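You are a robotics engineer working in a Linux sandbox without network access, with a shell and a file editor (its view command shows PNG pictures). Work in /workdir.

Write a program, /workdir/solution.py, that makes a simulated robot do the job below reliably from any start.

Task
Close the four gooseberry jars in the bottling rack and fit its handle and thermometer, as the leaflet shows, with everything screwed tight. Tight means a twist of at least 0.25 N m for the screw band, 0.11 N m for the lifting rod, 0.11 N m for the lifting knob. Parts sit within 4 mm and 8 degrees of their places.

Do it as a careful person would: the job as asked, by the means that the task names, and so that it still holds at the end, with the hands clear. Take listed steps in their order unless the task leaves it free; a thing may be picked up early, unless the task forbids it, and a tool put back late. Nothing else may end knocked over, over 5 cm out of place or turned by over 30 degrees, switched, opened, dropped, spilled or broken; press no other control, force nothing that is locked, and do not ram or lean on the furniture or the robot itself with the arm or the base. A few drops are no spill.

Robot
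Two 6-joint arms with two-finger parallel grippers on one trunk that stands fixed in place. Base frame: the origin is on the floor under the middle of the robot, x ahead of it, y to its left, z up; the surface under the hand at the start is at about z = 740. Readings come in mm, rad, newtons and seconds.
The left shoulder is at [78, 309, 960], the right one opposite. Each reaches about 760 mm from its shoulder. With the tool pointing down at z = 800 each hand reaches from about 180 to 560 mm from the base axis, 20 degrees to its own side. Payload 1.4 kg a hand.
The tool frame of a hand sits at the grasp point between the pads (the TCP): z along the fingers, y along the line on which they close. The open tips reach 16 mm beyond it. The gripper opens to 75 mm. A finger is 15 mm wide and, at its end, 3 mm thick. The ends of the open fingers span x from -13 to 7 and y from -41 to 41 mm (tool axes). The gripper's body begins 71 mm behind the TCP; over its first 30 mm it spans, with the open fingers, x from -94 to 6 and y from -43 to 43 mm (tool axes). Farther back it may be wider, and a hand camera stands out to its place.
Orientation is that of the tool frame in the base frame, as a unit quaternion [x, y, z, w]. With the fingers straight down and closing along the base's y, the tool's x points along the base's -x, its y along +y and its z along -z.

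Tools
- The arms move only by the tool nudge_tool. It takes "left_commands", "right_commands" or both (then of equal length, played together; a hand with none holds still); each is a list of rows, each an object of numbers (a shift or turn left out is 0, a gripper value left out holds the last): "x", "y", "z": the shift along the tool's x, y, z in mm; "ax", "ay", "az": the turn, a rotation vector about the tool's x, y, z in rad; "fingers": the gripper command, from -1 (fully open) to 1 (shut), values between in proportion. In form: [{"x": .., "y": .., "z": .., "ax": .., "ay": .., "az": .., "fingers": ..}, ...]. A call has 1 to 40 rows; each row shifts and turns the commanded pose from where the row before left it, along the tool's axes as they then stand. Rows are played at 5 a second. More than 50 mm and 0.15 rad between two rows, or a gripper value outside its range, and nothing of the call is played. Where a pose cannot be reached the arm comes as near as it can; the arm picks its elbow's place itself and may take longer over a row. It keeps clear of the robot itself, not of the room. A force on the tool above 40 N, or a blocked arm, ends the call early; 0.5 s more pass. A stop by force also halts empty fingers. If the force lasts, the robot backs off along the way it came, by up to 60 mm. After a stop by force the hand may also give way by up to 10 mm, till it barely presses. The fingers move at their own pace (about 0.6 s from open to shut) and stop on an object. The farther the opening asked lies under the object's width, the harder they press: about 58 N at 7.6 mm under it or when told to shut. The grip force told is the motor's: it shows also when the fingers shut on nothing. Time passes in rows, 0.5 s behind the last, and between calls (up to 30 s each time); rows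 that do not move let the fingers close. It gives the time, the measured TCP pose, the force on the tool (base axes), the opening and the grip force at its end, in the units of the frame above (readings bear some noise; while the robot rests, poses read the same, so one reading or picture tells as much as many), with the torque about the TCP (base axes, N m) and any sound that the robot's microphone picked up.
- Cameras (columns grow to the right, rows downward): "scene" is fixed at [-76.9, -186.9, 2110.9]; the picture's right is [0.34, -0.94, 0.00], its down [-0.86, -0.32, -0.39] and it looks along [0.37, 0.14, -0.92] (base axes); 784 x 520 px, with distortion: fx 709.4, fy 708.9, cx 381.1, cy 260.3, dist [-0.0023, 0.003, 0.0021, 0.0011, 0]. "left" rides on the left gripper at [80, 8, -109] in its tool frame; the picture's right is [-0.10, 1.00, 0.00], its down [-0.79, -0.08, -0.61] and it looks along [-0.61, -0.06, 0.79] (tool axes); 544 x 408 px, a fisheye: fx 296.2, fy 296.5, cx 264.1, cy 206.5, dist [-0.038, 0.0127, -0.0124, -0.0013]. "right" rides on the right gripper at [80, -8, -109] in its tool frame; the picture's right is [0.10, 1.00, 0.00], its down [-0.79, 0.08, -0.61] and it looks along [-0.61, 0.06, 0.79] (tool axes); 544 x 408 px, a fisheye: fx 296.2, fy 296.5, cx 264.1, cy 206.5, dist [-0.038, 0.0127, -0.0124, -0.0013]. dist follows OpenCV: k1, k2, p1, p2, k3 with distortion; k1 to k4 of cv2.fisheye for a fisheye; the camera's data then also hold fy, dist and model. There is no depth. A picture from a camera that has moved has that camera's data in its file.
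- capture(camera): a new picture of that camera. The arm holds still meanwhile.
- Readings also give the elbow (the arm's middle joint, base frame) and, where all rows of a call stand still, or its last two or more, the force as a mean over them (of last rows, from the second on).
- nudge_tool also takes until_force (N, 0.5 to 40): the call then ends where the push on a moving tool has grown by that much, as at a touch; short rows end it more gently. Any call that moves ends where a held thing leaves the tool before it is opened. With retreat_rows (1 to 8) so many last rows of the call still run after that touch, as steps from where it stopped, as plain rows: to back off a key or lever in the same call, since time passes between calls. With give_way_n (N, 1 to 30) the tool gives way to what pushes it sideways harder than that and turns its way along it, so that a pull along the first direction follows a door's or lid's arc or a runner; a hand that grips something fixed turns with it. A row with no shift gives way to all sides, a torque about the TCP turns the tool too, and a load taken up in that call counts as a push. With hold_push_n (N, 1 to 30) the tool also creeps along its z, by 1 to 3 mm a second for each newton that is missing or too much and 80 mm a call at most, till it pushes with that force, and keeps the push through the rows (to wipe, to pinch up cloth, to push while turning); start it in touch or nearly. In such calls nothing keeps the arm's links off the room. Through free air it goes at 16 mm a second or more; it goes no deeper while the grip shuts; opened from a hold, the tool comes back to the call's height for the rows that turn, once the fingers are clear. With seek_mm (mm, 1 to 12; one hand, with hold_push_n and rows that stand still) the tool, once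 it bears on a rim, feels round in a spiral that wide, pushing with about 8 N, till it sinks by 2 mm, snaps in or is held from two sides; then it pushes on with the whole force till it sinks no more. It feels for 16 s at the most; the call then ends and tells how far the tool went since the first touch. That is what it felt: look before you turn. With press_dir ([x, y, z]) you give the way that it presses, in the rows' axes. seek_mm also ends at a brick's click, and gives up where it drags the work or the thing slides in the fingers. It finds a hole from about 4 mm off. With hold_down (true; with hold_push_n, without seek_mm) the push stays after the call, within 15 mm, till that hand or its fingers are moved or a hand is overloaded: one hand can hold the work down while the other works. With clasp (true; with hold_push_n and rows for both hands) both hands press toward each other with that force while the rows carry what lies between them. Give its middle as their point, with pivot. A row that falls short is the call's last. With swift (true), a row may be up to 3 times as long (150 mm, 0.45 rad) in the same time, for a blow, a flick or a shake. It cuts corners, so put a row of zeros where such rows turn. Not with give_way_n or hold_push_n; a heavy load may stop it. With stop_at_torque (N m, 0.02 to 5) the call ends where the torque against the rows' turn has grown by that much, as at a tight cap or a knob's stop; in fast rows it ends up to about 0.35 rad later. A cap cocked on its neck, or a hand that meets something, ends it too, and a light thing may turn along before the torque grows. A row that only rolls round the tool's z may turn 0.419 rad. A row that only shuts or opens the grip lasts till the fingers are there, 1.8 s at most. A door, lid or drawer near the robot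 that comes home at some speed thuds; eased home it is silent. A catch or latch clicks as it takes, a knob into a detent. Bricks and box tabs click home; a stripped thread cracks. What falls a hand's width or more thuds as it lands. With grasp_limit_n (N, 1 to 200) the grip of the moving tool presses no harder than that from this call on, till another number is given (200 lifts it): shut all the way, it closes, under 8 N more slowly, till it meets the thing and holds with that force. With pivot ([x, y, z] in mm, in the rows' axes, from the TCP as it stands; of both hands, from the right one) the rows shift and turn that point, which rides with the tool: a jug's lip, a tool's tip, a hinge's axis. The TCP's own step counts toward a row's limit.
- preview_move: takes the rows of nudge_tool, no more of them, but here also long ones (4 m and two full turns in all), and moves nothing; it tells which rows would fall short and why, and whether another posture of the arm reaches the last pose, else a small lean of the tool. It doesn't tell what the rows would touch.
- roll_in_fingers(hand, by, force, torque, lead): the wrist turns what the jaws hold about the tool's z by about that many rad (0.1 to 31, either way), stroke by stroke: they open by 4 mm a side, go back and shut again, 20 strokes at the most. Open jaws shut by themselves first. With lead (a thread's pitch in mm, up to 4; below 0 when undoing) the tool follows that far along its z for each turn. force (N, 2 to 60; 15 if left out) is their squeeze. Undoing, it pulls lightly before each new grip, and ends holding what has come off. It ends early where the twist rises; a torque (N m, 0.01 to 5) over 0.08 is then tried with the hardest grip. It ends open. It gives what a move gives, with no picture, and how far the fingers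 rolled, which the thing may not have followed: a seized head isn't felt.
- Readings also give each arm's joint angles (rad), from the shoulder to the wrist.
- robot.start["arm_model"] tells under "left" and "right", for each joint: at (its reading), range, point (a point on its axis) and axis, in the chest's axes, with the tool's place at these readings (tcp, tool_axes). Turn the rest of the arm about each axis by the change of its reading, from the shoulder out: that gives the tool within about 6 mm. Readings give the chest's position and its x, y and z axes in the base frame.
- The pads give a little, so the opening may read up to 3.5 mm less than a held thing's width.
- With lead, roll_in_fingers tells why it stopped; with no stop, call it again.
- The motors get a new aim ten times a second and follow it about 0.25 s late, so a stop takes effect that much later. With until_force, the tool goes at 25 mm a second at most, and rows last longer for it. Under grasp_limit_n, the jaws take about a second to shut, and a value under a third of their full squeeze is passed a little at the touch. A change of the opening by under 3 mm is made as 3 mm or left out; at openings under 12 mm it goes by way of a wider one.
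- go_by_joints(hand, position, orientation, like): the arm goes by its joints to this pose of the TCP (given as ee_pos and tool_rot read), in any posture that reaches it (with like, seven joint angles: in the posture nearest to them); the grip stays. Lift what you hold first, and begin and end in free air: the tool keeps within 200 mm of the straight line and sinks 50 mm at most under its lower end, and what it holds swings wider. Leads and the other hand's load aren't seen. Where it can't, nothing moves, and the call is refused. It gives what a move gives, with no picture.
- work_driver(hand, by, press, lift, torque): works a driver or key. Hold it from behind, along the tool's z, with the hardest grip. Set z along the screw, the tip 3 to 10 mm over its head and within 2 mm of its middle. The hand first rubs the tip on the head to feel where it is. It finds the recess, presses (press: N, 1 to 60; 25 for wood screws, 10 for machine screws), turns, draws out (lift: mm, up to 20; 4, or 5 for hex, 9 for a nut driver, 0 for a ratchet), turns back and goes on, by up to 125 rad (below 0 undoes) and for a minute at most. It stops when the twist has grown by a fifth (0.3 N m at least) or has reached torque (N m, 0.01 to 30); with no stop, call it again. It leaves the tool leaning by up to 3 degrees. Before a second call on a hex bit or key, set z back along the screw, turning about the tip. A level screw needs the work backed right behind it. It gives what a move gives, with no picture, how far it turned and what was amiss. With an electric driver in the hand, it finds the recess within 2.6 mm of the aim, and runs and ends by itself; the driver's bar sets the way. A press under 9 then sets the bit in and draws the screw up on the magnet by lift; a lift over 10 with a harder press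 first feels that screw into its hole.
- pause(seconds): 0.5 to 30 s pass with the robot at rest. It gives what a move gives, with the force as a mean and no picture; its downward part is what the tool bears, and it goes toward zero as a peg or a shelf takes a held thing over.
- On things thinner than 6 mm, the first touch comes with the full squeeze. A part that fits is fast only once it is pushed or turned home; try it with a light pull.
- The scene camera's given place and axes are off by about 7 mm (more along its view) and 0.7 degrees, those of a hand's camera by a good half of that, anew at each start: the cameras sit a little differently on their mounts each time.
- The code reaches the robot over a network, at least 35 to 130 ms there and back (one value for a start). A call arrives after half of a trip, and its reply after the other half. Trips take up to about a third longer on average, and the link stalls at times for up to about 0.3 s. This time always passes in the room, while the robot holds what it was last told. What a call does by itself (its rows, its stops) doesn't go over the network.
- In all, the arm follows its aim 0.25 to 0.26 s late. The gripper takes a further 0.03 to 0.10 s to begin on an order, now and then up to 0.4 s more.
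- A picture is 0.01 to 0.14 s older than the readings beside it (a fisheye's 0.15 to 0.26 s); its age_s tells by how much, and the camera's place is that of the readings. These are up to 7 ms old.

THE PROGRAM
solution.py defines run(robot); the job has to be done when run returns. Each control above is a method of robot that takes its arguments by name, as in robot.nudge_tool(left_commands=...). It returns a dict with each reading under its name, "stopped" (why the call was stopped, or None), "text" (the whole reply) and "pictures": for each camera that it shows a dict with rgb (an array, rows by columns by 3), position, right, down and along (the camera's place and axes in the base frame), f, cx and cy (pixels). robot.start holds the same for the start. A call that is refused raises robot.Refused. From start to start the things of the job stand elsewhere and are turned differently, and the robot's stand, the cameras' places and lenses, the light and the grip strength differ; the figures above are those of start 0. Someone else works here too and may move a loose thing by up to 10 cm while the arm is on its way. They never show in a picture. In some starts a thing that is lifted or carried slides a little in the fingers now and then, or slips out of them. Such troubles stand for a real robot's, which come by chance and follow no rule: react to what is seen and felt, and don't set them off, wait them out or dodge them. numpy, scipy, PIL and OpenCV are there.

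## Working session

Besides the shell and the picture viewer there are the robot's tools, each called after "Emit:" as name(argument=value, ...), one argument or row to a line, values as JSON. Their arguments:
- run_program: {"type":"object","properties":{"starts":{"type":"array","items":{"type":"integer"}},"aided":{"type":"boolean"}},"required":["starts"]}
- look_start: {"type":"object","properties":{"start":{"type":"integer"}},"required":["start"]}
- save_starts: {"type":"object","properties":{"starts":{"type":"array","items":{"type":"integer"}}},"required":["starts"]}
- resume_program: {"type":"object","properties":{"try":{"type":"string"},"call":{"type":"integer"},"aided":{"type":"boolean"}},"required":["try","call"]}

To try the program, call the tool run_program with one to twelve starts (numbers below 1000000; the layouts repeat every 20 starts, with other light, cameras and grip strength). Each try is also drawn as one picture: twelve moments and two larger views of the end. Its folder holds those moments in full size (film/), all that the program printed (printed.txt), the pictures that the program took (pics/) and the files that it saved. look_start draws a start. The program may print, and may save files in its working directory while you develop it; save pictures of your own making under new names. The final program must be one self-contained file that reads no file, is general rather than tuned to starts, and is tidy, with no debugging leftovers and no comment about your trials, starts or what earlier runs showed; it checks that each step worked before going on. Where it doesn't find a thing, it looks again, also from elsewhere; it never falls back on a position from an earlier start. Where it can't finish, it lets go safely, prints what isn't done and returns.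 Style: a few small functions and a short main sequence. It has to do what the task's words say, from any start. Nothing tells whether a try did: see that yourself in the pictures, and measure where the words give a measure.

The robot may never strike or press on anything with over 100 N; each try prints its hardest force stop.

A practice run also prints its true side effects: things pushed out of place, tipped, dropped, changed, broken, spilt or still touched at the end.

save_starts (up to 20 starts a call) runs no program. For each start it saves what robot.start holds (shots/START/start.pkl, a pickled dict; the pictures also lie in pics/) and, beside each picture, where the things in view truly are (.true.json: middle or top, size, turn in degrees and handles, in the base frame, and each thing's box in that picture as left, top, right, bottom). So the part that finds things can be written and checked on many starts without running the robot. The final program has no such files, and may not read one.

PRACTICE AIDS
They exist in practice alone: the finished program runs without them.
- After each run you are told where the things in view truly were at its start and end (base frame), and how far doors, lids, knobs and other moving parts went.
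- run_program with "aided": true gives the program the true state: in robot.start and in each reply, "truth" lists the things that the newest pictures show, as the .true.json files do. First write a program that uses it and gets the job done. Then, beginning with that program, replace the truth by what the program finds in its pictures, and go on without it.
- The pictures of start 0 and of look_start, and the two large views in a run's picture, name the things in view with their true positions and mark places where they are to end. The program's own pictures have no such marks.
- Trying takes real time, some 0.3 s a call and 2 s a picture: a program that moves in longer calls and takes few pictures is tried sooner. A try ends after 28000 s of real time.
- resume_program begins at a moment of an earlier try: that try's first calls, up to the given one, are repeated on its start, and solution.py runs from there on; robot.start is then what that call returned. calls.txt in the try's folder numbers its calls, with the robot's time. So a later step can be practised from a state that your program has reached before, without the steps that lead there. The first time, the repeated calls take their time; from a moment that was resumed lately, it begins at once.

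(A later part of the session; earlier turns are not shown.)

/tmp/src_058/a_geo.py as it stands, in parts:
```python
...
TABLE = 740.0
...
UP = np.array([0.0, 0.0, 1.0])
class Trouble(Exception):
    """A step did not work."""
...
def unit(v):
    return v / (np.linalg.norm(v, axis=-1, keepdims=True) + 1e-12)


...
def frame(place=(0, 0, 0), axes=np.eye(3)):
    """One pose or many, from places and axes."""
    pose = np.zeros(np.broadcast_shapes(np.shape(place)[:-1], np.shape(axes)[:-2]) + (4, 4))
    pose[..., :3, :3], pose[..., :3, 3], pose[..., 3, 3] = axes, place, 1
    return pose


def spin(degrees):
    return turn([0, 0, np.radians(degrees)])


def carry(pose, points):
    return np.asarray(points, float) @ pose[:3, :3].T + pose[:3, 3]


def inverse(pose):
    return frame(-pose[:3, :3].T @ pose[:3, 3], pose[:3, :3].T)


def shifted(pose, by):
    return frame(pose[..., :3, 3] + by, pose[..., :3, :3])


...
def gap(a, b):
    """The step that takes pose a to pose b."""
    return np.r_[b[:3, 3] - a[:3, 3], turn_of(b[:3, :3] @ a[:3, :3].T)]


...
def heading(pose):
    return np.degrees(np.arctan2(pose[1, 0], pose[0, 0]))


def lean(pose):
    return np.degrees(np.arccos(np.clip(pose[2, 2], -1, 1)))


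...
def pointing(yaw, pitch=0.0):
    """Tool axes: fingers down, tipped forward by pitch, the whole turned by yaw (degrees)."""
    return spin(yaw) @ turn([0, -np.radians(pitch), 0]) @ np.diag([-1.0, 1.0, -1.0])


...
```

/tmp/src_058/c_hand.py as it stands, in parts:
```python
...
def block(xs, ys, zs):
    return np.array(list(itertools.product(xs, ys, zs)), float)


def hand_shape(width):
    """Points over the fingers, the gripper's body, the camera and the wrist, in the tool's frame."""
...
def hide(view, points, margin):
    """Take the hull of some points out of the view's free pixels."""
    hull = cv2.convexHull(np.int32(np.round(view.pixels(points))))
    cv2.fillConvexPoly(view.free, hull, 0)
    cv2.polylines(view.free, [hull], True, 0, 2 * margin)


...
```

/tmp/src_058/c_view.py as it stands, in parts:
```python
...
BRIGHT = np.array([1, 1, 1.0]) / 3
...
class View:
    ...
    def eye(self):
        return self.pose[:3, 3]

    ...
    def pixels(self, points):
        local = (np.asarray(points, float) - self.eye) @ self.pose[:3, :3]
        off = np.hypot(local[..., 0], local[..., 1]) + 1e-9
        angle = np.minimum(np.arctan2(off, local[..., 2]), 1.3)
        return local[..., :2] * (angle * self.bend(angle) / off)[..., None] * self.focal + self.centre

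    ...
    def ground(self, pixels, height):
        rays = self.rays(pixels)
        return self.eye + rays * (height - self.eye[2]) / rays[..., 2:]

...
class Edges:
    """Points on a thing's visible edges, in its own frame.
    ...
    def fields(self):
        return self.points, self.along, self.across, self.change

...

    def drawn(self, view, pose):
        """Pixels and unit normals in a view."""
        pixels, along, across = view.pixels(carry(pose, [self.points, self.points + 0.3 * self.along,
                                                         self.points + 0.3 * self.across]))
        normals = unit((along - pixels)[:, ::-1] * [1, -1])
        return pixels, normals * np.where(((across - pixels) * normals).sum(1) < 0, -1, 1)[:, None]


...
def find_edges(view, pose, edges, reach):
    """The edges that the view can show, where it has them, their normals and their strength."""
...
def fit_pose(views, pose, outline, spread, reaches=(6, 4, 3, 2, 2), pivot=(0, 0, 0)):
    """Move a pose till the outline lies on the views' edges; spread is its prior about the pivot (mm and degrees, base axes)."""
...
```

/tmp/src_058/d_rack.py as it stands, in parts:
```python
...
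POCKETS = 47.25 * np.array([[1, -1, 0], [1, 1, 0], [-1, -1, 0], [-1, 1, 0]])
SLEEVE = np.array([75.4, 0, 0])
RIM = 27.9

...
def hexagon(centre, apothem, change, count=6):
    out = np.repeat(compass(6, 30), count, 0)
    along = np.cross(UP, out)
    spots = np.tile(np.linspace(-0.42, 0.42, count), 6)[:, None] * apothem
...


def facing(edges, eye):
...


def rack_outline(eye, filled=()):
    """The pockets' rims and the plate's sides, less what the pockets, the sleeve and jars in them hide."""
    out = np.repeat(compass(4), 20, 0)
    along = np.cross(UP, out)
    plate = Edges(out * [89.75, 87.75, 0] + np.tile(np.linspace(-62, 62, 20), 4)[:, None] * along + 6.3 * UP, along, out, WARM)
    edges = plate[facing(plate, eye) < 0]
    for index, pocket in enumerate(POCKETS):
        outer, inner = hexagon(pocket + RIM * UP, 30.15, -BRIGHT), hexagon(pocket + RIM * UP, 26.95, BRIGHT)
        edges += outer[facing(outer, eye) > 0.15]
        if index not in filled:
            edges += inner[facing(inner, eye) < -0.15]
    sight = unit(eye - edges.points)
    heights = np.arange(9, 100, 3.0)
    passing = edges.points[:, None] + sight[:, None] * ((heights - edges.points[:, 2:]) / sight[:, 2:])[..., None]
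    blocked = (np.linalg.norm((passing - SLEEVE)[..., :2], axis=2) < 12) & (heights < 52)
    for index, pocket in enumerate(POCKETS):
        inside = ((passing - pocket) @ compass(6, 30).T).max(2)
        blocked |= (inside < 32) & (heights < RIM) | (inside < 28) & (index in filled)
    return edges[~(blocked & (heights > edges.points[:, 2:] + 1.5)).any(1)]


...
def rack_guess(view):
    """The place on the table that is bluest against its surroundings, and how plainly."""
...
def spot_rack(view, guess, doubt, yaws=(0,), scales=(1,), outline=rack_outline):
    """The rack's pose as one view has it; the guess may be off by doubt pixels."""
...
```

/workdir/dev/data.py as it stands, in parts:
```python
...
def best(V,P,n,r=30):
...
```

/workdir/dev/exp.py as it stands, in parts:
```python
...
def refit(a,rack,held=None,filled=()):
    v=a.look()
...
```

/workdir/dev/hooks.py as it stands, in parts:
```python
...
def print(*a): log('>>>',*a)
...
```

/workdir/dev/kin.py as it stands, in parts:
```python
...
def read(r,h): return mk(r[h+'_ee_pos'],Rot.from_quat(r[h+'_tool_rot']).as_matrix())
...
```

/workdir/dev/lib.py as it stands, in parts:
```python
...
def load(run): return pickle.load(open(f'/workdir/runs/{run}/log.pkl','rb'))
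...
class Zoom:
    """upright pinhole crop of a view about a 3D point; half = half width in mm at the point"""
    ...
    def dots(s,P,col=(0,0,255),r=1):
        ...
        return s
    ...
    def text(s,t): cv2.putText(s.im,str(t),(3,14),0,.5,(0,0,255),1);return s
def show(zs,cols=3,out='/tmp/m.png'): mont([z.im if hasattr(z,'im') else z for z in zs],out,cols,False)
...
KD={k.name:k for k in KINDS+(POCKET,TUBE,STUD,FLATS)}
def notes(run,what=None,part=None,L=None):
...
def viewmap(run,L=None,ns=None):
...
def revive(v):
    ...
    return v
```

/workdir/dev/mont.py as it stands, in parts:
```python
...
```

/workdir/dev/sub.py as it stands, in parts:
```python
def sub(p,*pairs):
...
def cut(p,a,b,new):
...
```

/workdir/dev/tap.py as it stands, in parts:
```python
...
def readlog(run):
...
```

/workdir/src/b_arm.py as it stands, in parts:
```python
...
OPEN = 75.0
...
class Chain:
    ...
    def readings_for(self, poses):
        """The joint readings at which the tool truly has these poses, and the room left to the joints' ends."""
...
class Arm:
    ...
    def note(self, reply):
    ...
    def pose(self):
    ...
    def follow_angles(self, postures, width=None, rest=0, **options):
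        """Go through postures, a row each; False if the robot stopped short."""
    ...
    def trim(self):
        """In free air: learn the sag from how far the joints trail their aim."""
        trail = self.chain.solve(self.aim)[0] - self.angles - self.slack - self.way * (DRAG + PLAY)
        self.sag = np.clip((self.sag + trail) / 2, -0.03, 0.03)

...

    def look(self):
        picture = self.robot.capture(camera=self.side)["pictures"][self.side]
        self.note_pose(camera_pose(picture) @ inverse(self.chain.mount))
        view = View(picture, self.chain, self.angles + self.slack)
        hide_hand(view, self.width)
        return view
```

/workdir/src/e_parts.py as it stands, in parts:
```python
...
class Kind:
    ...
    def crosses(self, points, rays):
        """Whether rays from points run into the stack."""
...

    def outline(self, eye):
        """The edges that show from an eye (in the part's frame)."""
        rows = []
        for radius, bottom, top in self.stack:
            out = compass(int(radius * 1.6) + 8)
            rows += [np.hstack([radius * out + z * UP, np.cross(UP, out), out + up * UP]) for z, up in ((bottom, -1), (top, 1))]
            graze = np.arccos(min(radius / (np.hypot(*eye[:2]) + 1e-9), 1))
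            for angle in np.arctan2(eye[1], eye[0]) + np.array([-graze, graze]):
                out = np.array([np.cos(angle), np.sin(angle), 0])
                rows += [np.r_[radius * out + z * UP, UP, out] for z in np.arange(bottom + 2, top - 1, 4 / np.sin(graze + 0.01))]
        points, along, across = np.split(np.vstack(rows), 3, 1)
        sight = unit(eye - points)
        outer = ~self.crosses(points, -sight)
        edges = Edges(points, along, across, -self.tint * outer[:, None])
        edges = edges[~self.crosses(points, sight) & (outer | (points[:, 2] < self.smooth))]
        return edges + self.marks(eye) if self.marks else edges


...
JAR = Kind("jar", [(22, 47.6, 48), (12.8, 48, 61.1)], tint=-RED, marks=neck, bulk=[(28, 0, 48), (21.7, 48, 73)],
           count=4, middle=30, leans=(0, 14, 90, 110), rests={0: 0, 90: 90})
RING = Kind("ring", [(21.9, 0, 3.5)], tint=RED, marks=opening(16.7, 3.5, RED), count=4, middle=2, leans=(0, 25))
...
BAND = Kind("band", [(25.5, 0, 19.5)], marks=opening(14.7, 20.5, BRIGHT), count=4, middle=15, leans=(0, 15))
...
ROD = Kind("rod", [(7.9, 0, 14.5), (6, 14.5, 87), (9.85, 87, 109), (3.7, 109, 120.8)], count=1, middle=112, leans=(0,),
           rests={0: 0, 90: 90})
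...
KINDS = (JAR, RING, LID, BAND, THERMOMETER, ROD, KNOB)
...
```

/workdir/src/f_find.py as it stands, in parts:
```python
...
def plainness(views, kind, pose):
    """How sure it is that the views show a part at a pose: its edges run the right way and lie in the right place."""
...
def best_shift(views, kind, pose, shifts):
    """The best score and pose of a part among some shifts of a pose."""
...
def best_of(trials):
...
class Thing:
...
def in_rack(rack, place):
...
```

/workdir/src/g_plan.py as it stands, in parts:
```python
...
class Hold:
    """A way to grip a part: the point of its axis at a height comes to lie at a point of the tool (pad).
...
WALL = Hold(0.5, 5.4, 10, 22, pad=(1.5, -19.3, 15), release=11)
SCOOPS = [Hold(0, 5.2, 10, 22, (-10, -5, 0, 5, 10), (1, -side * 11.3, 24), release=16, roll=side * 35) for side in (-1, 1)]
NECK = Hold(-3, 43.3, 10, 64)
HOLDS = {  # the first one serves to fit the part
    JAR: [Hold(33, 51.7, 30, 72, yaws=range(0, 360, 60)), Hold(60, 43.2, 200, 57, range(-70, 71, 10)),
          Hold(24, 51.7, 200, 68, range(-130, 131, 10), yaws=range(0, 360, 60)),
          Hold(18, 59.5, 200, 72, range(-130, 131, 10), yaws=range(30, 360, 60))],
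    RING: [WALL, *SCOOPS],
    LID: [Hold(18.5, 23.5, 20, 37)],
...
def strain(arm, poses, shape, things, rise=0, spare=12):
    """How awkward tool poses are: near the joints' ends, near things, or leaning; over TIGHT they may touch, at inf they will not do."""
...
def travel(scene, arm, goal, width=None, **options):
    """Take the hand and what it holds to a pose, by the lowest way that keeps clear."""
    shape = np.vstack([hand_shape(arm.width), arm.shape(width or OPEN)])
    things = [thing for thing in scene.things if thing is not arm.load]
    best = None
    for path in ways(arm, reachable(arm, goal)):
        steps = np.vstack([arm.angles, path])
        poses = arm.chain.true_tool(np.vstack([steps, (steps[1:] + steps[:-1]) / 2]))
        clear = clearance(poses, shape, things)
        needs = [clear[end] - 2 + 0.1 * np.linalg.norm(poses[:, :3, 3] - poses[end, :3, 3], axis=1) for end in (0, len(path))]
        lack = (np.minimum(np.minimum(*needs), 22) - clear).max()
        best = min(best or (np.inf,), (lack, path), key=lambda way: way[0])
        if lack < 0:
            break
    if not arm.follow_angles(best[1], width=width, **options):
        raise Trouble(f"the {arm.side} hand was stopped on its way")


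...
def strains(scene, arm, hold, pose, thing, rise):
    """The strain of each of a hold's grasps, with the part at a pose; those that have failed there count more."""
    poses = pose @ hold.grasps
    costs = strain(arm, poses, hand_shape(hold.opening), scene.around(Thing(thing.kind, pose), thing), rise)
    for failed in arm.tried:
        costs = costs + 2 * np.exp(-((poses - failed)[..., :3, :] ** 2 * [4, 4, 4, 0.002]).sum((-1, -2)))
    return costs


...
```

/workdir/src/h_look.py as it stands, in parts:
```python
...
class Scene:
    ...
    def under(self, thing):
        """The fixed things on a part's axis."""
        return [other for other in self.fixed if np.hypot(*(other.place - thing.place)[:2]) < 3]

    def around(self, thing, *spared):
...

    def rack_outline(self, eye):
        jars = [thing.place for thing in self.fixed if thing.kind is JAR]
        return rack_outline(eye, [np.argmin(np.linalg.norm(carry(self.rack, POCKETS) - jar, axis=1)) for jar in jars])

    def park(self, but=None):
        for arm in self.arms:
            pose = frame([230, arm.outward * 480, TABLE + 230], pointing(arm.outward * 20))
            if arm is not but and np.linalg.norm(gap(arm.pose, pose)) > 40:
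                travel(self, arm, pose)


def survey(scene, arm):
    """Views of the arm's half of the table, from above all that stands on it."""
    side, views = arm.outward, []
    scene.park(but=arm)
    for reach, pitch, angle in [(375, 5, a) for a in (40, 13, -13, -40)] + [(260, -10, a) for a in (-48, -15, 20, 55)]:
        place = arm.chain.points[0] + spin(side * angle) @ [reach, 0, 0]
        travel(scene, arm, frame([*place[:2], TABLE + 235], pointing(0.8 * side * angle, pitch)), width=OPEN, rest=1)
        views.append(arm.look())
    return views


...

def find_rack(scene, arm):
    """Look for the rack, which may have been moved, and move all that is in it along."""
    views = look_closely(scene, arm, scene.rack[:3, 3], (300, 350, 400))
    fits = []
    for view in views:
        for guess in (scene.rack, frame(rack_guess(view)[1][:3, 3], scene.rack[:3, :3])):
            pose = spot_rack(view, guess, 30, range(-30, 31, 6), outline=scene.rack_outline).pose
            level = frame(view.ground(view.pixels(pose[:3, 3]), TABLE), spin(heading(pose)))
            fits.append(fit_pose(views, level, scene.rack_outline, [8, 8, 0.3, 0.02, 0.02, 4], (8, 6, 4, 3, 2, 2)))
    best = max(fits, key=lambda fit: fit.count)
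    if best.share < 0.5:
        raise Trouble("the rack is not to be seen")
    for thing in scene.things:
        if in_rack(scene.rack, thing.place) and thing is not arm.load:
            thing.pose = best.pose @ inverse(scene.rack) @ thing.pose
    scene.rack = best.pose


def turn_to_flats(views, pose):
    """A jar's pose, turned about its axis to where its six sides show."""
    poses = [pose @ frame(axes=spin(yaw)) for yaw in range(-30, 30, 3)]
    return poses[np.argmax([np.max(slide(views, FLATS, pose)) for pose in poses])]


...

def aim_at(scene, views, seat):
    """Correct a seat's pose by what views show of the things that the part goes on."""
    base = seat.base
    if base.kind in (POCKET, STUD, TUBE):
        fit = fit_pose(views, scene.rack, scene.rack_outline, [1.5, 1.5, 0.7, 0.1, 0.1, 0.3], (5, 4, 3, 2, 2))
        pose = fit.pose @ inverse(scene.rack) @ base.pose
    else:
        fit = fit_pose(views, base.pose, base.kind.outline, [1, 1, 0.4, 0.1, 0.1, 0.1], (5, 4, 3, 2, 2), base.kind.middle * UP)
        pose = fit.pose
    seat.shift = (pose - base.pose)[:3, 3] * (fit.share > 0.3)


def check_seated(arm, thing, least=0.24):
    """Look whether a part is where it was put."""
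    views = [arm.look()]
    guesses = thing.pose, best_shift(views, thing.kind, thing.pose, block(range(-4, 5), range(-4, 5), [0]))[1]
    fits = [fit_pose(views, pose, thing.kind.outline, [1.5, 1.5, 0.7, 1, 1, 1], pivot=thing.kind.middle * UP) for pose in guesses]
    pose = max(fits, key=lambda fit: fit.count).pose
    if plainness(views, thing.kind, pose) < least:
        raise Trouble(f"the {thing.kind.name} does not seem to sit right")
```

```bash
cd /workdir && cp -r src /tmp/src_059 && cat > /tmp/a.py <<'E'
from lib import *
import re
D=[]
for d in sorted(glob.glob('/workdir/runs/059_*')):
    run=os.path.basename(d);ns=[int(l.split()[0]) for l in open(d+'/trace.txt') if 'RACK found' in l or 'rack is not' in l]
    if not ns: continue
    ns=ns[:3]+ns[3::4][:4];L=readlog(run);vs=[x['n'] for x in L if x['kind']=='view']
    pairs=[[k for k in vs if k<=n][-2:] for n in ns];V=viewmap(run,L,set(sum(pairs,[])));S=notes(run,'state',L=L)
    for n,p in zip(ns,pairs):
        st=[s for s in S if s['n']<=n][-1];D.append(dict(run=run,n=n,state=st,rack0=S[0]['rack'],views=[V[k] for k in p]))
for x in D:
    for v in x['views']: v.rgb=v.raw=v.chain=None
pickle.dump(D,open('/tmp/racks.pkl','wb'));print([(x['run'][-2:],x['n'],x['state']['part']) for x in D])
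E
dev/py /tmp/a.py
cat > /tmp/a.py <<'E'
from sub import *
sub('src/d_rack.py','''    """The pockets' rims and the plate's sides, less what the pockets, the sleeve and jars in them hide."""''','''    """The pockets' rims and the plate's far sides, less what the pockets, the sleeve and jars in them hide.

    With jars in, the feet of the near sides make up for what is hidden."""''',
'''    edges = plate[facing(plate, eye) < 0]
''','''    edges = plate[facing(plate, eye) < 0]
    if filled:
        edges += plate[facing(plate, eye) > 0].moved(-PLATE * UP)
''','''        if index not in filled:
            edges += inner[facing(inner, eye) < -0.15]
''','''        foot = hexagon(pocket + PLATE * UP, 30.15, BRIGHT)
        edges += foot[facing(foot, eye) > 0.15] if index in filled else inner[facing(inner, eye) < -0.15]
''','* along + 6.3 * UP','* along + PLATE * UP','RIM = 27.9','PLATE, RIM = 6.3, 27.9',
'''(inside < 32) & (heights < RIM) | (inside < 28) & (index in filled)''','''(inside < (30 if filled else 32)) & (heights < RIM) | (inside < 28) & (heights < 80) & (index in filled)''')
sub('src/c_view.py','''    def drawn(self, view, pose):''','''    def moved(self, by):
        return Edges(self.points + by, *self.fields()[1:])

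    def drawn(self, view, pose):''')
cut('src/h_look.py','    def rack_outline(self, eye):','    def park(','''    def outline(self, eye):
        """The edges of the rack and of the rings and bands on it, in its frame."""
        parts = [(thing.kind, carry(inverse(self.rack), thing.pose[:3, 3])) for thing in self.fixed if thing.kind in KINDS]
        edges = rack_outline(eye, [np.argmin(np.linalg.norm(POCKETS - place, axis=1)) for kind, place in parts if kind is JAR])
        edges = sum((kind.outline(eye - place).moved(place) for kind, place in parts if kind in (RING, BAND)), edges)
        for kind, place in parts:
            if kind is not JAR:
                edges = edges[~kind.crosses(edges.points - place, unit(eye - edges.points))]
        return edges

''')
s=open('/workdir/src/h_look.py').read().replace('scene.rack_outline','scene.outline');open('/workdir/src/h_look.py','w').write(s)
E
dev/py /tmp/a.py; cat dev/sub.py
cat > /tmp/b.py <<'E'
from lib import *
np.set_printoptions(precision=1)
D=pickle.load(open('/tmp/racks.pkl','rb'));rng=np.random.default_rng(0)
class S(Scene):
    def __init__(s): pass
for x in D:
    V=[revive(v) for v in x['views']];out=[];t0=time.time()
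    for trial in range(3):
        st=x['state'];M=np.eye(4) if trial==0 else st['rack']@frame(np.r_[rng.uniform(-65,65,2),0],spin(rng.uniform(-25,25)))@inverse(st['rack'])
        s=S();s.rack=M@st['rack'];s.loose=[];s.fixed=[Thing(KD[k],M@p) for k,p in st['fixed'] if k in KD];s.arms=[]
        look_closely=lambda *a:V
        fits=[];_f=fit_pose
        class A: load=None
        try:
            find_rack(s,A);g=gap(x['rack0'],s.rack);f=fit_pose(V,s.rack,s.outline,[.01]*6,(2,));out.append(f'{g[:2]} {np.degrees(g[5]):.1f} s{f.share:.2f} n{f.count:.0f}')
        except Trouble as e: out.append('FAIL')
    print(x['run'][-2:],x['n'],st['part'],' | '.join(out),f'{(time.time()-t0)/3:.1f}s')
E
dev/py /tmp/b.py
```

```text
[('22', 442, 'ring'), ('22', 464, 'ring'), ('22', 485, 'ring'), ('22', 495, 'ring'), ('30', 171, 'jar'), ('31', 465, 'ring'), ('34', 720, 'band'), ('34', 724, 'band'), ('34', 734, 'band'), ('34', 766, 'band'), ('34', 2661, 'rod'), ('35', 606, 'band'), ('35', 673, 'band'), ('35', 702, 'band'), ('53', 419, 'ring')]
def sub(p,*pairs):
    s=open('/workdir/'+p).read()
    for a,b in zip(pairs[::2],pairs[1::2]):
        assert a in s,(p,a)
        s=s.replace(a,b)
    open('/workdir/'+p,'w').write(s)
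def cut(p,a,b,new):
    s=open('/workdir/'+p).read();i=s.index(a);j=s.index(b,i) if b else len(s)
    open('/workdir/'+p,'w').write(s[:i]+new+s[j:])Traceback (most recent call last):
  File "/tmp/b.py", line 15, in <module>
    find_rack(s,A);g=gap(x['rack0'],s.rack);f=fit_pose(V,s.rack,s.outline,[.01]*6,(2,));out.append(f'{g[:2]} {np.degrees(g[5]):.1f} s{f.share:.2f} n{f.count:.0f}')
    ~~~~~~~~~^^^^^
  File "/workdir/src/h_look.py", line 116, in find_rack
    views = look_closely(scene, arm, scene.rack[:3, 3], (300, 350, 400))
  File "/workdir/src/h_look.py", line 108, in look_closely
    for pose in stations(scene, arm, place, *distances):
                ~~~~~~~~^^^^^^^^^^^^^^^^^^^^^^^^^^^^^^^
  File "/workdir/src/h_look.py", line 90, in stations
    axes = np.array([pointing(bearing(arm, place) + yaw, pitch) for yaw in range(-60, 61, 15) for pitch in range(-10, 51, 10)])
                              ~~~~~~~^^^^^^^^^^^^
  File "/workdir/src/d_rack.py", line 143, in bearing
    return np.degrees(np.arctan2(*(place[:2] - arm.chain.points[0, :2])[::-1]))
                                               ^^^^^^^^^
AttributeError: type object 'A' has no attribute 'chain'
```

```bash
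cd /workdir && sed -i 's/        look_closely=lambda \*a:V/        sys.modules["lib"].look_closely=lambda *a:V/' /tmp/b.py && dev/py /tmp/b.py
```

```text
22 442 ring [-0.3 -0.2] -0.1 s0.62 n352 | [-0.3 -0.2] -0.1 s0.62 n353 | [-0.3 -0.2] -0.1 s0.63 n358 1.9s
22 464 ring [-0.2 -0. ] -0.1 s0.62 n350 | [-0.2 -0. ] -0.1 s0.61 n347 | [-0.2 -0. ] -0.1 s0.61 n344 2.0s
22 485 ring [-0.2 -0.3] 0.0 s0.63 n351 | [-0.2 -0.3] 0.0 s0.62 n346 | [-0.2 -0.3] 0.0 s0.62 n350 1.9s
22 495 ring [-0.3 -0.4] -0.1 s0.60 n338 | [-0.3 -0.4] -0.1 s0.60 n337 | [-0.3 -0.4] -0.1 s0.60 n336 1.8s
30 171 jar [ 0.8 -0.2] 0.0 s0.59 n145 | [ 0.8 -0.2] 0.0 s0.58 n143 | [ 0.8 -0.2] -0.0 s0.58 n144 0.9s
31 465 ring [-0.1  0.2] 0.1 s0.74 n411 | [-0.1  0.2] 0.1 s0.73 n405 | [-0.1  0.2] 0.1 s0.73 n403 1.8s
34 720 band FAIL | FAIL | FAIL 2.3s
34 724 band FAIL | FAIL | FAIL 2.3s
34 734 band FAIL | FAIL | FAIL 2.3s
34 766 band FAIL | FAIL | FAIL 2.3s
34 2661 rod FAIL | FAIL | FAIL 2.3s
35 606 band FAIL | FAIL | FAIL 2.0s
35 673 band FAIL | FAIL | FAIL 2.1s
35 702 band FAIL | FAIL | FAIL 2.0s
53 419 ring FAIL | [ 0.1 -0.5] -0.0 s0.57 n223 | FAIL 1.4s
```

```bash
cd /workdir && cat > /tmp/a.py <<'E'
from lib import *
D=pickle.load(open('/tmp/racks.pkl','rb'));Z=[]
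class S(Scene):
    def __init__(s): pass
for i in (0,4,8,9,11,14):
    x=D[i];st=x['state'];s=S();s.rack=st['rack'];s.fixed=[Thing(KD[k],p) for k,p in st['fixed'] if k in KD]
    v=revive(x['views'][i%2]);f=fit_pose([v],s.rack,s.outline,[3,3,1,.3,.3,1]);T=f.pose
    z=Zoom(v,carry(T,[0,0,30]),125,500);e=s.outline(carry(inverse(T),v.eye));e,px,n,w=find_edges(v,T,e,2);p0=v.pixels(carry(T,e.points));ok=(w>.3)&(np.abs(((px-p0)*n).sum(1))<.8)
    z.dots(carry(T,e.points[ok]),(0,255,0),1.3).dots(carry(T,e.points[~ok]),(0,0,255),1.3);Z.append(z.text(f"{x['run'][-2:]} {x['n']} {f.share:.2f} {gap(s.rack,T)[:3].round(1)}"))
show(Z,3)
E
dev/py /tmp/a.py
```

```text
(no output)
```

View /tmp/m.png

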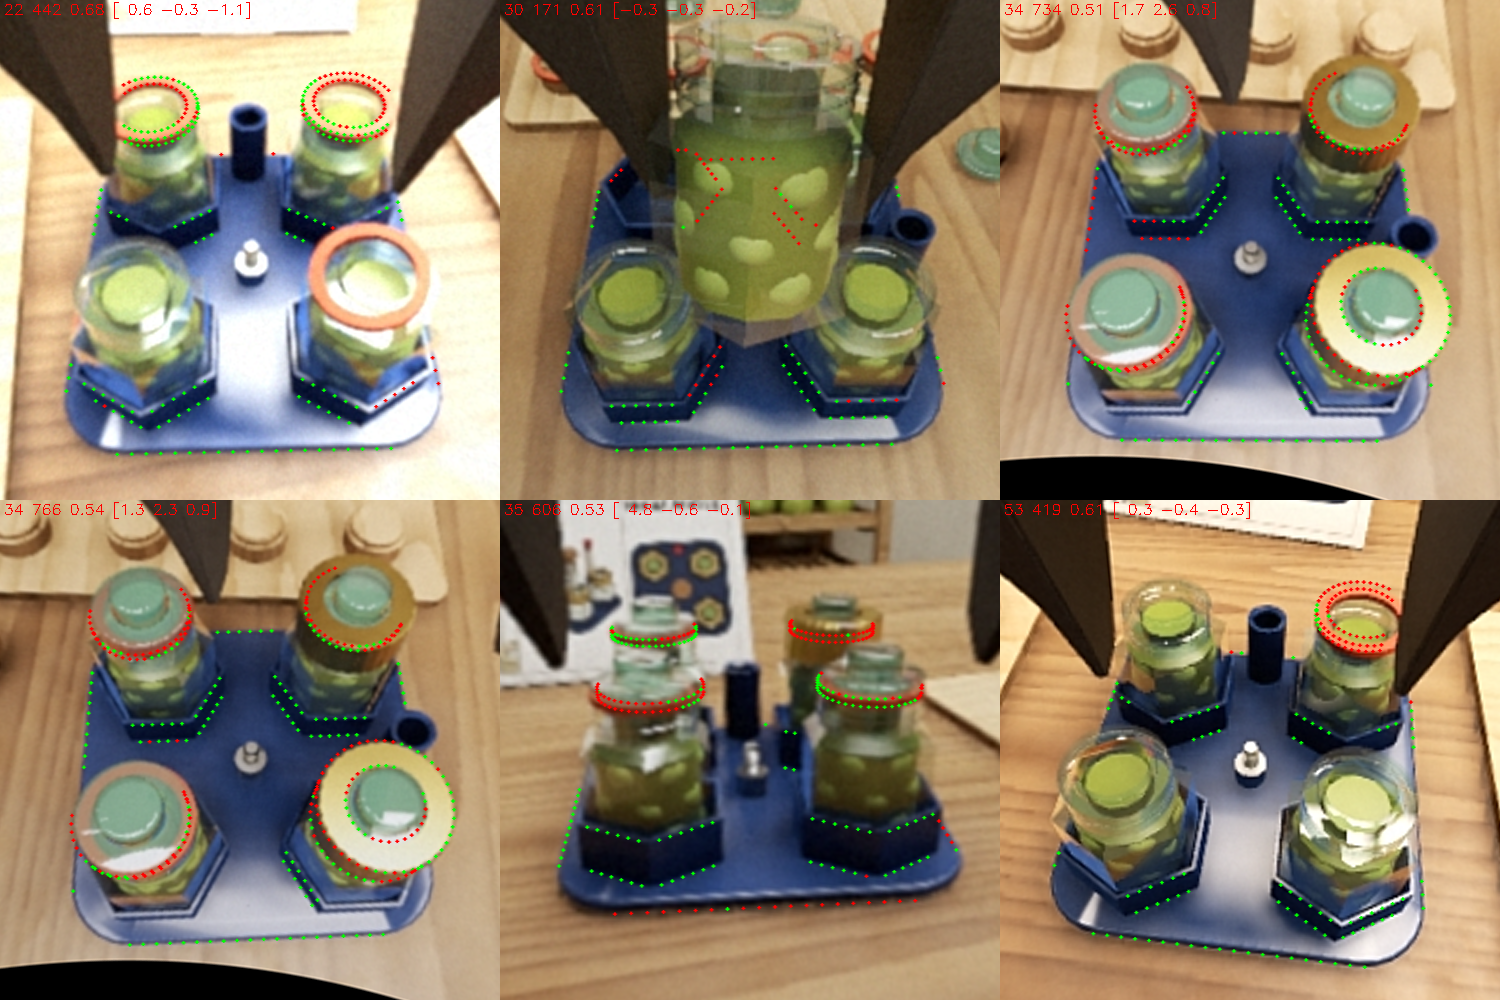

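```bash
cd /workdir && cat > /tmp/a.py <<'E'
from sub import *
sub('src/d_rack.py',' & (heights < 80) & (index in filled)',' & (index in filled)')
cut('src/h_look.py','    def outline(self, eye):','    def park(','''    def outline(self, eye):
        jars = [thing.place for thing in self.fixed if thing.kind is JAR]
        return rack_outline(eye, [np.argmin(np.linalg.norm(carry(self.rack, POCKETS) - jar, axis=1)) for jar in jars])

''')
E
dev/py /tmp/a.py; sed -i 's/V=\[revive(v) for v in x\[.views.\]\]/V=[revive(v) for v in x["views"]]/' /tmp/b.py; dev/py /tmp/b.py
```

```text
22 442 ring [-0.2 -0.2] 0.2 s0.72 n131 | [-0.2 -0.2] 0.2 s0.72 n132 | [-0.2 -0.2] 0.2 s0.72 n132 0.9s
22 464 ring [-0.4  0.3] -0.0 s0.66 n121 | [-0.4  0.3] -0.0 s0.65 n119 | [-0.4  0.3] -0.0 s0.65 n120 0.9s
22 485 ring [-0.2 -0.1] 0.2 s0.72 n131 | [-0.2 -0.1] 0.2 s0.72 n130 | [-0.2 -0.1] 0.2 s0.72 n131 0.9s
22 495 ring [-0.1 -0.2] 0.2 s0.75 n137 | [-0.1 -0.2] 0.2 s0.75 n138 | [-0.1 -0.2] 0.2 s0.75 n137 1.0s
30 171 jar [ 0.8 -0.2] -0.0 s0.61 n141 | [ 0.8 -0.2] -0.0 s0.62 n142 | FAIL 1.0s
31 465 ring [0.2 0.3] 0.1 s0.77 n146 | [0.2 0.3] 0.1 s0.76 n145 | [0.2 0.3] 0.1 s0.80 n152 1.0s
34 720 band FAIL | FAIL | FAIL 0.9s
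34 724 band [0.5 1.9] 0.4 s0.68 n111 | [0.5 1.9] 0.4 s0.68 n112 | [0.5 1.9] 0.4 s0.68 n112 0.9s
34 734 band FAIL | FAIL | FAIL 0.9s
34 766 band [0.3 2.1] 0.3 s0.51 n82 | [0.3 2.1] 0.3 s0.51 n82 | [0.3 2.1] 0.3 s0.51 n82 0.9s
34 2661 rod FAIL | FAIL | FAIL 0.9s
35 606 band [ 4.7 -0.6] 0.5 s0.51 n81 | [0.4 0. ] 0.2 s0.52 n84 | [0.5 0. ] 0.2 s0.52 n84 1.0s
35 673 band [-0.2 -0.1] 0.1 s0.53 n88 | [-0.2 -0.1] 0.1 s0.53 n88 | [-0.2 -0.1] 0.1 s0.53 n88 0.9s
35 702 band [-0.  -0.4] 0.1 s0.51 n83 | [ 0.1 -0.4] 0.2 s0.50 n83 | [ 0.1 -0.4] 0.1 s0.51 n84 1.0s
53 419 ring [ 0.3 -0.7] -0.0 s0.92 n167 | [ 0.3 -0.7] -0.0 s0.92 n167 | [ 0.3 -0.7] -0.0 s0.92 n167 0.9s
```

```bash
cd /workdir && cat > /tmp/a.py <<'E'
from sub import *
cut('src/h_look.py','def find_rack(scene, arm):','def turn_to_flats','''def find_rack(scene, arm):
    """Look for the rack; where it has been moved, move all that is in it along."""
    found = []
    for view in look_closely(scene, arm, scene.rack[:3, 3], (300, 350, 400)):
        for guess in (scene.rack, frame(rack_guess(view)[1][:3, 3], scene.rack[:3, :3])):
            fit = spot_rack(view, guess, 30, range(-30, 31, 6), outline=scene.outline)
            place = view.ground(view.pixels(fit.pose[:3, 3]), TABLE)
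            if fit.share > 0.55 and fit.count > 30:
                found.append((fit.share * unit(view.eye - place)[2], frame(place, spin(heading(fit.pose)))))
    if not found:
        raise Trouble("the rack is not to be seen")
    if all(np.linalg.norm(gap(scene.rack, pose) * [1, 1, 1, 90, 90, 90]) > 3.5 for _, pose in found):
        move = best_of(found)[1] @ inverse(scene.rack)
        for thing in scene.things:
            if in_rack(scene.rack, thing.place) and thing is not arm.load:
                thing.pose = move @ thing.pose
        scene.rack = move @ scene.rack


''')
E
dev/py /tmp/a.py; dev/py /tmp/b.py
```

```text
22 442 ring [0. 0.] 0.0 s0.75 n138 | [-0.6  0.5] 0.2 s0.68 n123 | [-0.6  0.4] 0.1 s0.70 n127 0.8s
22 464 ring [0. 0.] 0.0 s0.60 n109 | [-0.7  0.9] 0.2 s0.63 n114 | [-0.7  0.9] 0.2 s0.63 n114 0.8s
22 485 ring [0. 0.] 0.0 s0.70 n128 | [-0.5  0.8] 0.2 s0.62 n113 | [-0.5  0.8] 0.2 s0.61 n112 0.7s
22 495 ring [0. 0.] 0.0 s0.76 n139 | [ 0.4 -0.4] 0.3 s0.66 n121 | [ 0.4 -0.4] 0.3 s0.67 n123 0.8s
30 171 jar [0. 0.] 0.0 s0.53 n121 | [0.7 0. ] 0.2 s0.61 n140 | [ -4.5 -94.6] 0.4 s0.18 n41 0.8s
31 465 ring [0. 0.] 0.0 s0.65 n123 | [0.3 0.3] 0.0 s0.79 n150 | [0.4 0.2] -0.0 s0.79 n150 0.7s
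34 720 band [2.2 3.6] 0.2 s0.37 n62 | [2.2 3.6] 0.2 s0.36 n60 | [2.2 3.6] 0.2 s0.37 n61 0.7s
34 724 band [0. 0.] 0.0 s0.57 n94 | [0.8 2.3] 0.3 s0.67 n106 | [0.8 2.3] 0.3 s0.67 n105 0.7s
34 734 band [1.4 3.2] 0.3 s0.45 n74 | [1.4 3.2] 0.3 s0.47 n77 | [1.4 3.2] 0.3 s0.46 n76 0.7s
34 766 band [0. 0.] 0.0 s0.55 n89 | [1.2 2.7] 0.3 s0.60 n101 | [1.2 2.8] 0.3 s0.61 n103 0.7s
34 2661 rod [1.3 2.8] 0.1 s0.34 n56 | [3.1 4. ] 0.2 s0.27 n46 | [3.1 4. ] 0.2 s0.27 n46 0.7s
35 606 band [0. 0.] 0.0 s0.44 n72 | [-0.   0.1] 0.1 s0.44 n72 | [-0.   0.1] 0.0 s0.42 n68 0.8s
35 673 band [0. 0.] 0.0 s0.52 n86 | [-0.9 -0. ] 0.0 s0.41 n68 | [-0.9 -0. ] 0.0 s0.41 n68 0.9s
35 702 band [0. 0.] 0.0 s0.46 n75 | [-0.5  0.1] 0.1 s0.38 n62 | [-0.5  0. ] 0.1 s0.37 n61 0.8s
53 419 ring [0. 0.] 0.0 s0.77 n140 | [-0.1 -0.6] 0.2 s0.88 n160 | [-0.1 -0.5] 0.2 s0.89 n161 0.8s
```

```bash
cd /workdir && cat > /tmp/a.py <<'E'
from sub import *
sub('src/h_look.py','found.append((fit.share * unit','found.append((fit.count * unit',
'''np.hypot(*(other.place - thing.place)[:2]) < 3]''','''np.hypot(*(other.place - thing.place)[:2]) < 9]''',
'''        travel(scene, arm, frame([*place[:2], TABLE + 235], pointing(0.8 * side * angle, pitch)), width=OPEN, rest=1)
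''','''        poses = frame([*place[:2], TABLE + 235], np.array([pointing(0.8 * side * angle, pitch + more) for more in range(0, 21, 4)]))
        travel(scene, arm, poses[np.argmax(arm.chain.readings_for(poses)[1] > 0.03)], width=OPEN, rest=1)
''',
'''        fit = fit_pose(views, base.pose, base.kind.outline, [1, 1, 0.4, 0.1, 0.1, 0.1], (5, 4, 3, 2, 2), base.kind.middle * UP)
        pose = fit.pose
    seat.shift = (pose - base.pose)[:3, 3] * (fit.share > 0.3)''','''        spread = [1, 1] if base.kind is JAR else [2, 2]
        fit = fit_pose(views, base.pose, base.kind.outline, [*spread, 0.4, 0.1, 0.1, 0.1], (6, 5, 4, 3, 2, 2), base.kind.middle * UP)
        pose = fit.pose
    seat.shift = (pose - base.pose)[:3, 3] * (fit.share > 0.15)''')
cut('src/h_look.py','def check_seated',None,'''def check_seated(arm, thing, least=0.24):
    """Look whether a part is where it was put; once more if it seems not, as the hand may still have been swaying."""
    for _ in range(2):
        views = [arm.look()]
        guesses = thing.pose, best_shift(views, thing.kind, thing.pose, block(range(-4, 5), range(-4, 5), [0]))[1]
        fits = [fit_pose(views, pose, thing.kind.outline, [1.5, 1.5, 0.7, 1, 1, 1], pivot=thing.kind.middle * UP) for pose in guesses]
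        if plainness(views, thing.kind, max(fits, key=lambda fit: fit.count).pose) > least:
            return
        arm.wait(1.5)
    raise Trouble(f"the {thing.kind.name} does not seem to sit right")
''')
sub('src/b_arm.py','''-0.03, 0.03)''','''-0.06, 0.06)''','''    def look(self):''','''    def wait(self, seconds):
        self.note(self.robot.pause(seconds=seconds))

    def look(self):''')
sub('src/g_plan.py','''    if not arm.follow_angles(best[1], width=width, **options):''','''    arm.sag = arm.sag.clip(-0.03, 0.03)
    if not arm.follow_angles(best[1], width=width, **options):''','NECK = Hold(-3,','NECK = Hold(-8,',
'''    """The strain of each of a hold's grasps, with the part at a pose; those that have failed there count more."""
    poses = pose @ hold.grasps
    costs = strain(arm, poses, hand_shape(hold.opening), scene.around(Thing(thing.kind, pose), thing), rise)
''','''    """The strain of each of a hold's grasps, with the part at a pose.

    Those that have failed there count more, and so do those on the low side of a ring that is askew."""
    poses = pose @ hold.grasps
    costs = strain(arm, poses, hand_shape(hold.opening), scene.around(Thing(thing.kind, pose), thing), rise)
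    if hold is WALL and lean(pose) > 3:
        costs = costs + 3 * (1 - poses[..., 2, 1] / np.sin(np.radians(lean(pose))))
''')
E
dev/py /tmp/a.py; dev/py /tmp/b.py | grep "^30"; cat > /tmp/a.py <<'E'
from lib import *
D=pickle.load(open('/tmp/aims.pkl','rb'));Z=[]
np.set_printoptions(precision=1)
for part in('lid','band'):
  out=[];k=0
  for x in D:
    if x['what']!='aim' or x['part']!=part: continue
    v=revive(x['view']);st=x['state'];hide(v,carry(x['load']['pose'],KD[part].hull),2)
    jar=min((p for k,p in st['fixed'] if k=='jar'),key=lambda p:np.linalg.norm(p[:2,3]-x['pose'][:2,3]))
    P=shifted(jar,70*UP);P[:2,3]=min(carry(st['rack'],POCKETS),key=lambda p:np.linalg.norm(p[:2]-P[:2,3]))[:2]
    o=RING.outline
    f=fit_pose([v],P,o,[2,2,.4,.1,.1,.1],(6,5,4,3,2,2),2*UP)
    J=[t for t in v.truth if 'jar' in t['name'] and np.hypot(*(np.array(t['centre'][:2])-P[:2,3]))<25];H=[t for t in v.truth if part in t['name'] and t['centre'][2]>850]
    if J and H:
        tr=(np.array(H[0]['centre'])-J[0]['centre'])[:2];lp=carry(x['load']['pose'],[0,0,11])[:2];A=unit(v.tool[:2,:2].T)
        out.append(np.r_[A@(tr-(lp-x['pose'][:2,3])),A@(tr-(lp-f.pose[:2,3])),f.share,f.count])
    k+=1
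    if k%9==1 and k<30:
        z=Zoom(v,f.pose[:3,3]+10*UP,50,380);T=f.pose;e=o(carry(inverse(T),v.eye));e,px,n,w=find_edges(v,T,e,2);p0=v.pixels(carry(T,e.points));ok=(w>.3)&(np.abs(((px-p0)*n).sum(1))<.8)
        Z.append(z.dots(carry(T,e.points[ok]),(255,0,0),1.3).dots(carry(T,e.points[~ok]),(0,0,255),1.3).text(f"{x['run'][-2:]} {x['n']} {f.share:.2f}"))
    v.rgb=v.raw=None
  out=np.array(out);np.set_printoptions(precision=2);print(part,len(out),out.mean(0),out.std(0),np.abs(out).max(0),out[:,4].min())
show(Z,4)
E
dev/py /tmp/a.py
```

```text
30 171 jar [0. 0.] 0.0 s0.53 n121 | [0.7 0. ] 0.2 s0.61 n140 | [ -4.5 -94.6] 0.4 s0.18 n41 0.8s
lid 36 [-0.6  -1.07  0.73 -0.38  0.71 63.77] [ 2.06  1.67  1.65  0.96  0.25 22.86] [ 6.05  4.95  5.88  3.77  0.95 86.  ] 0.13746332700806435
band 20 [-0.47  0.61  0.45  0.5   0.52 38.82] [ 2.16  1.56  2.18  0.88  0.22 16.14] [ 5.18  3.31  6.21  2.57  0.78 62.82] 0.14878186089651924
```

View /tmp/m.png

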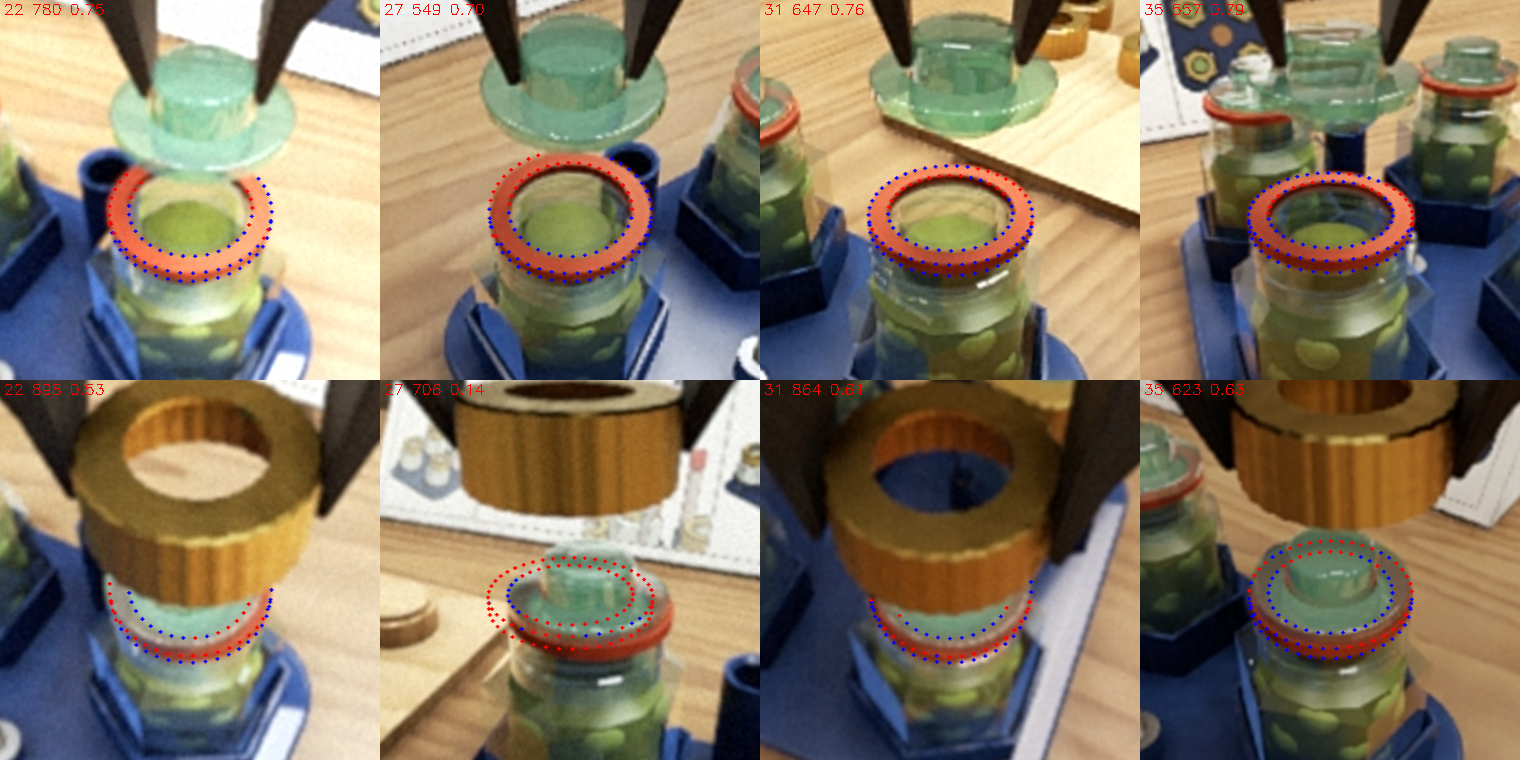

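```bash
cd /workdir && cat > /tmp/a.py <<'E'
from sub import *
cut('src/h_look.py','def aim_at(',None,'''def refit(views, thing, spread):
    """The best fit of an upright part that may be some millimetres to a side."""
    guesses = thing.pose, best_shift(views, thing.kind, thing.pose, block(range(-7, 8), range(-7, 8), [0]))[1]
    fits = [fit_pose(views, pose, thing.kind.outline, spread, (5, 4, 3, 2, 2), thing.kind.middle * UP) for pose in guesses]
    return max(fits, key=lambda fit: fit.count)


def aim_at(scene, views, seat):
    """Correct a seat's pose by what views show of the things that the part goes on; a jar's glass shows only faintly."""
    base, spread = seat.base, [1.5, 1.5, 0.4, 0.1, 0.1, 0.1]
    if base.kind in (RING, ROD):
        fit = refit(views, base, spread)
        seat.shift = (fit.pose - base.pose)[:3, 3] * (fit.share > 0.3)
        return
    fit = fit_pose(views, scene.rack, scene.outline, [2, 2, 0.7, 0.1, 0.1, 0.3], (6, 5, 4, 3, 2, 2))
    pose = fit.pose @ inverse(scene.rack) @ base.pose if fit.share > 0.4 else base.pose
    if base.kind is JAR:
        pose = fit_pose(views, pose, JAR.outline, [0.8, 0.8, 0.2, 0.1, 0.1, 0.1], (4, 3, 2, 2), JAR.middle * UP).pose
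    seat.shift = (pose - base.pose)[:3, 3]


def check_seated(arm, thing, least=0.24):
    """Look whether a part is where it was put; once more if it seems not, as the hand may still have been swaying."""
    for _ in range(2):
        views = [arm.look()]
        if plainness(views, thing.kind, refit(views, thing, [1.5, 1.5, 0.7, 1, 1, 1]).pose) > least:
            return
        arm.wait(1.5)
    raise Trouble(f"the {thing.kind.name} does not seem to sit right")
''')
sub('src/h_look.py','''    base, spread = seat.base, [1.5, 1.5, 0.4, 0.1, 0.1, 0.1]
''','''    base = seat.base
''','refit(views, base, spread)','refit(views, base, [1.5, 1.5, 0.4, 0.1, 0.1, 0.1])')
E
dev/py /tmp/a.py; cat > /tmp/a.py <<'E'
from lib import *
D=pickle.load(open('/tmp/aims.pkl','rb'));Z=[]
np.set_printoptions(precision=1)
class S(Scene):
    def __init__(s): pass
for part in('ring','lid','band'):
  out=[];k=0
  for x in D:
    if x['what']!='aim' or x['part']!=part: continue
    v=revive(x['view']);st=x['state'];LP=x['load']['pose'];hide(v,carry(LP,KD[part].hull),2)
    s=S();s.rack=st['rack'];s.fixed=[Thing(KD[k],p) for k,p in st['fixed'] if k in KD]
    P=frame(min(carry(st['rack'],POCKETS),key=lambda p:np.linalg.norm(p[:2]-x['pose'][:2,3]))+8*UP,s.rack[:3,:3])
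    class seat: base=Thing(JAR,P) if part=='ring' else Thing(RING,shifted(P,70*UP))
    aim_at(s,[v],seat);Q=P[:3,3]+seat.shift
    J=[t for t in v.truth if 'jar' in t['name'] and np.hypot(*(np.array(t['centre'][:2])-P[:2,3]))<25];H=[t for t in v.truth if part in t['name'] and t['centre'][2]>845]
    if J and H:
        mid={'ring':1.75,'lid':11,'band':10.5}[part]
        tr=(np.array(H[0]['centre'])-J[0]['centre']);lp=carry(LP,[0,0,mid]);A=unit(v.tool[:2,:2].T)
        out.append(np.r_[A@(tr-(lp-x['pose'][:3,3]))[:2],A@(tr-(lp-Q))[:2],(tr-(lp-Q))[2]+36])
        if np.abs(out[-1][2:4]).max()>2.6: print(' ',x['run'][-2:],x['n'],out[-1],seat.shift,f'pitch {180-lean(v.tool):.0f} elbow {v.angles[2]:.2f} lean {lean(LP):.1f}',H[0]['tilt'],carry(x['load']['held'],[0,0,HOLDS[KD[part]][0].height]))
    v.rgb=v.raw=None
  out=np.array(out);print(part,len(out),out.mean(0).round(2).tolist(),out.std(0).round(2).tolist())
E
dev/py /tmp/a.py
```

```text
  36 432 [-2.4  1.  -2.7  0.7 -3.3] [ 1.2  0.2 -0. ] pitch 5 elbow 1.28 lean 3.6 4 [  3.9 -19.2  17. ]
ring 37 [0.31, 0.08, 0.25, 0.4, 0.64] [1.21, 1.19, 1.01, 0.73, 1.13]
  22 872 [ 6.  -0.5  4.7 -0.7  1.3] [ 0. -0.  0.] pitch 25 elbow 0.57 lean 0.6 1 [ 2.5 -0.2 11.5]
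  27 524 [ 0.9 -1.6  3.9 -0.2  2.5] [-4.1  3.8 -0.2] pitch 30 elbow 0.98 lean 0.3 1 [ 2.4  0.1 11. ]
  27 549 [ 0.6 -1.7  3.  -0.8  1.3] [-3.5 -0.5 -0.1] pitch 20 elbow 0.96 lean 0.4 0 [ 1.  0. 11.]
  35 479 [-0.5 -1.4  3.5 -0.3  2.3] [-3.1  3.4 -0.1] pitch 30 elbow 0.91 lean 0.4 0 [ 1.8  0.2 11.4]
  36 556 [ 4.3 -0.   5.8  0.1  3. ] [-2.2  2.9  0.2] pitch 35 elbow 0.92 lean 0.9 3 [ 3.8 -0.4 11.1]
lid 36 [-0.6, -1.07, 0.93, -0.25, 0.17] [2.06, 1.67, 1.7, 0.66, 1.17]
  22 898 [ 3.9 -0.6  4.2 -0.2  3.1] [0.3 0.4 0. ] pitch 9 elbow 0.96 lean 0.2 1 [-0.8 -0.1  8.8]
  27 636 [0.5 0.7 5.5 0.6 3. ] [-5.2  3.3 -0. ] pitch 30 elbow 0.94 lean 0.4 0 [0.1 0.1 9.7]
  35 689 [-0.9 -1.7  4.  -0.3  1.4] [-4.6  3.4  0. ] pitch 44 elbow 1.46 lean 0.6 1 [-1.5  0.2  6.5]
  35 722 [-0.5  0.4  4.8  1.4  3.1] [-5.3 -2.3  0.1] pitch 39 elbow 1.26 lean 1.5 2 [-1.   0.1 12.1]
  36 801 [-5.2  1.4 -6.8  0.4 -2.5] [1.5 0.3 0.1] pitch 45 elbow 2.22 lean 0.7 1 [ 0.  -0.1 10.5]
  53 1604 [1.7 0.  4.  1.2 1.1] [-1.8 -1.2  0.1] pitch 19 elbow 0.90 lean 0.5 2 [ 1.4  0.1 10.1]
band 20 [-0.47, 0.61, 1.47, 0.38, 0.84] [2.16, 1.56, 2.53, 0.62, 1.5]
```

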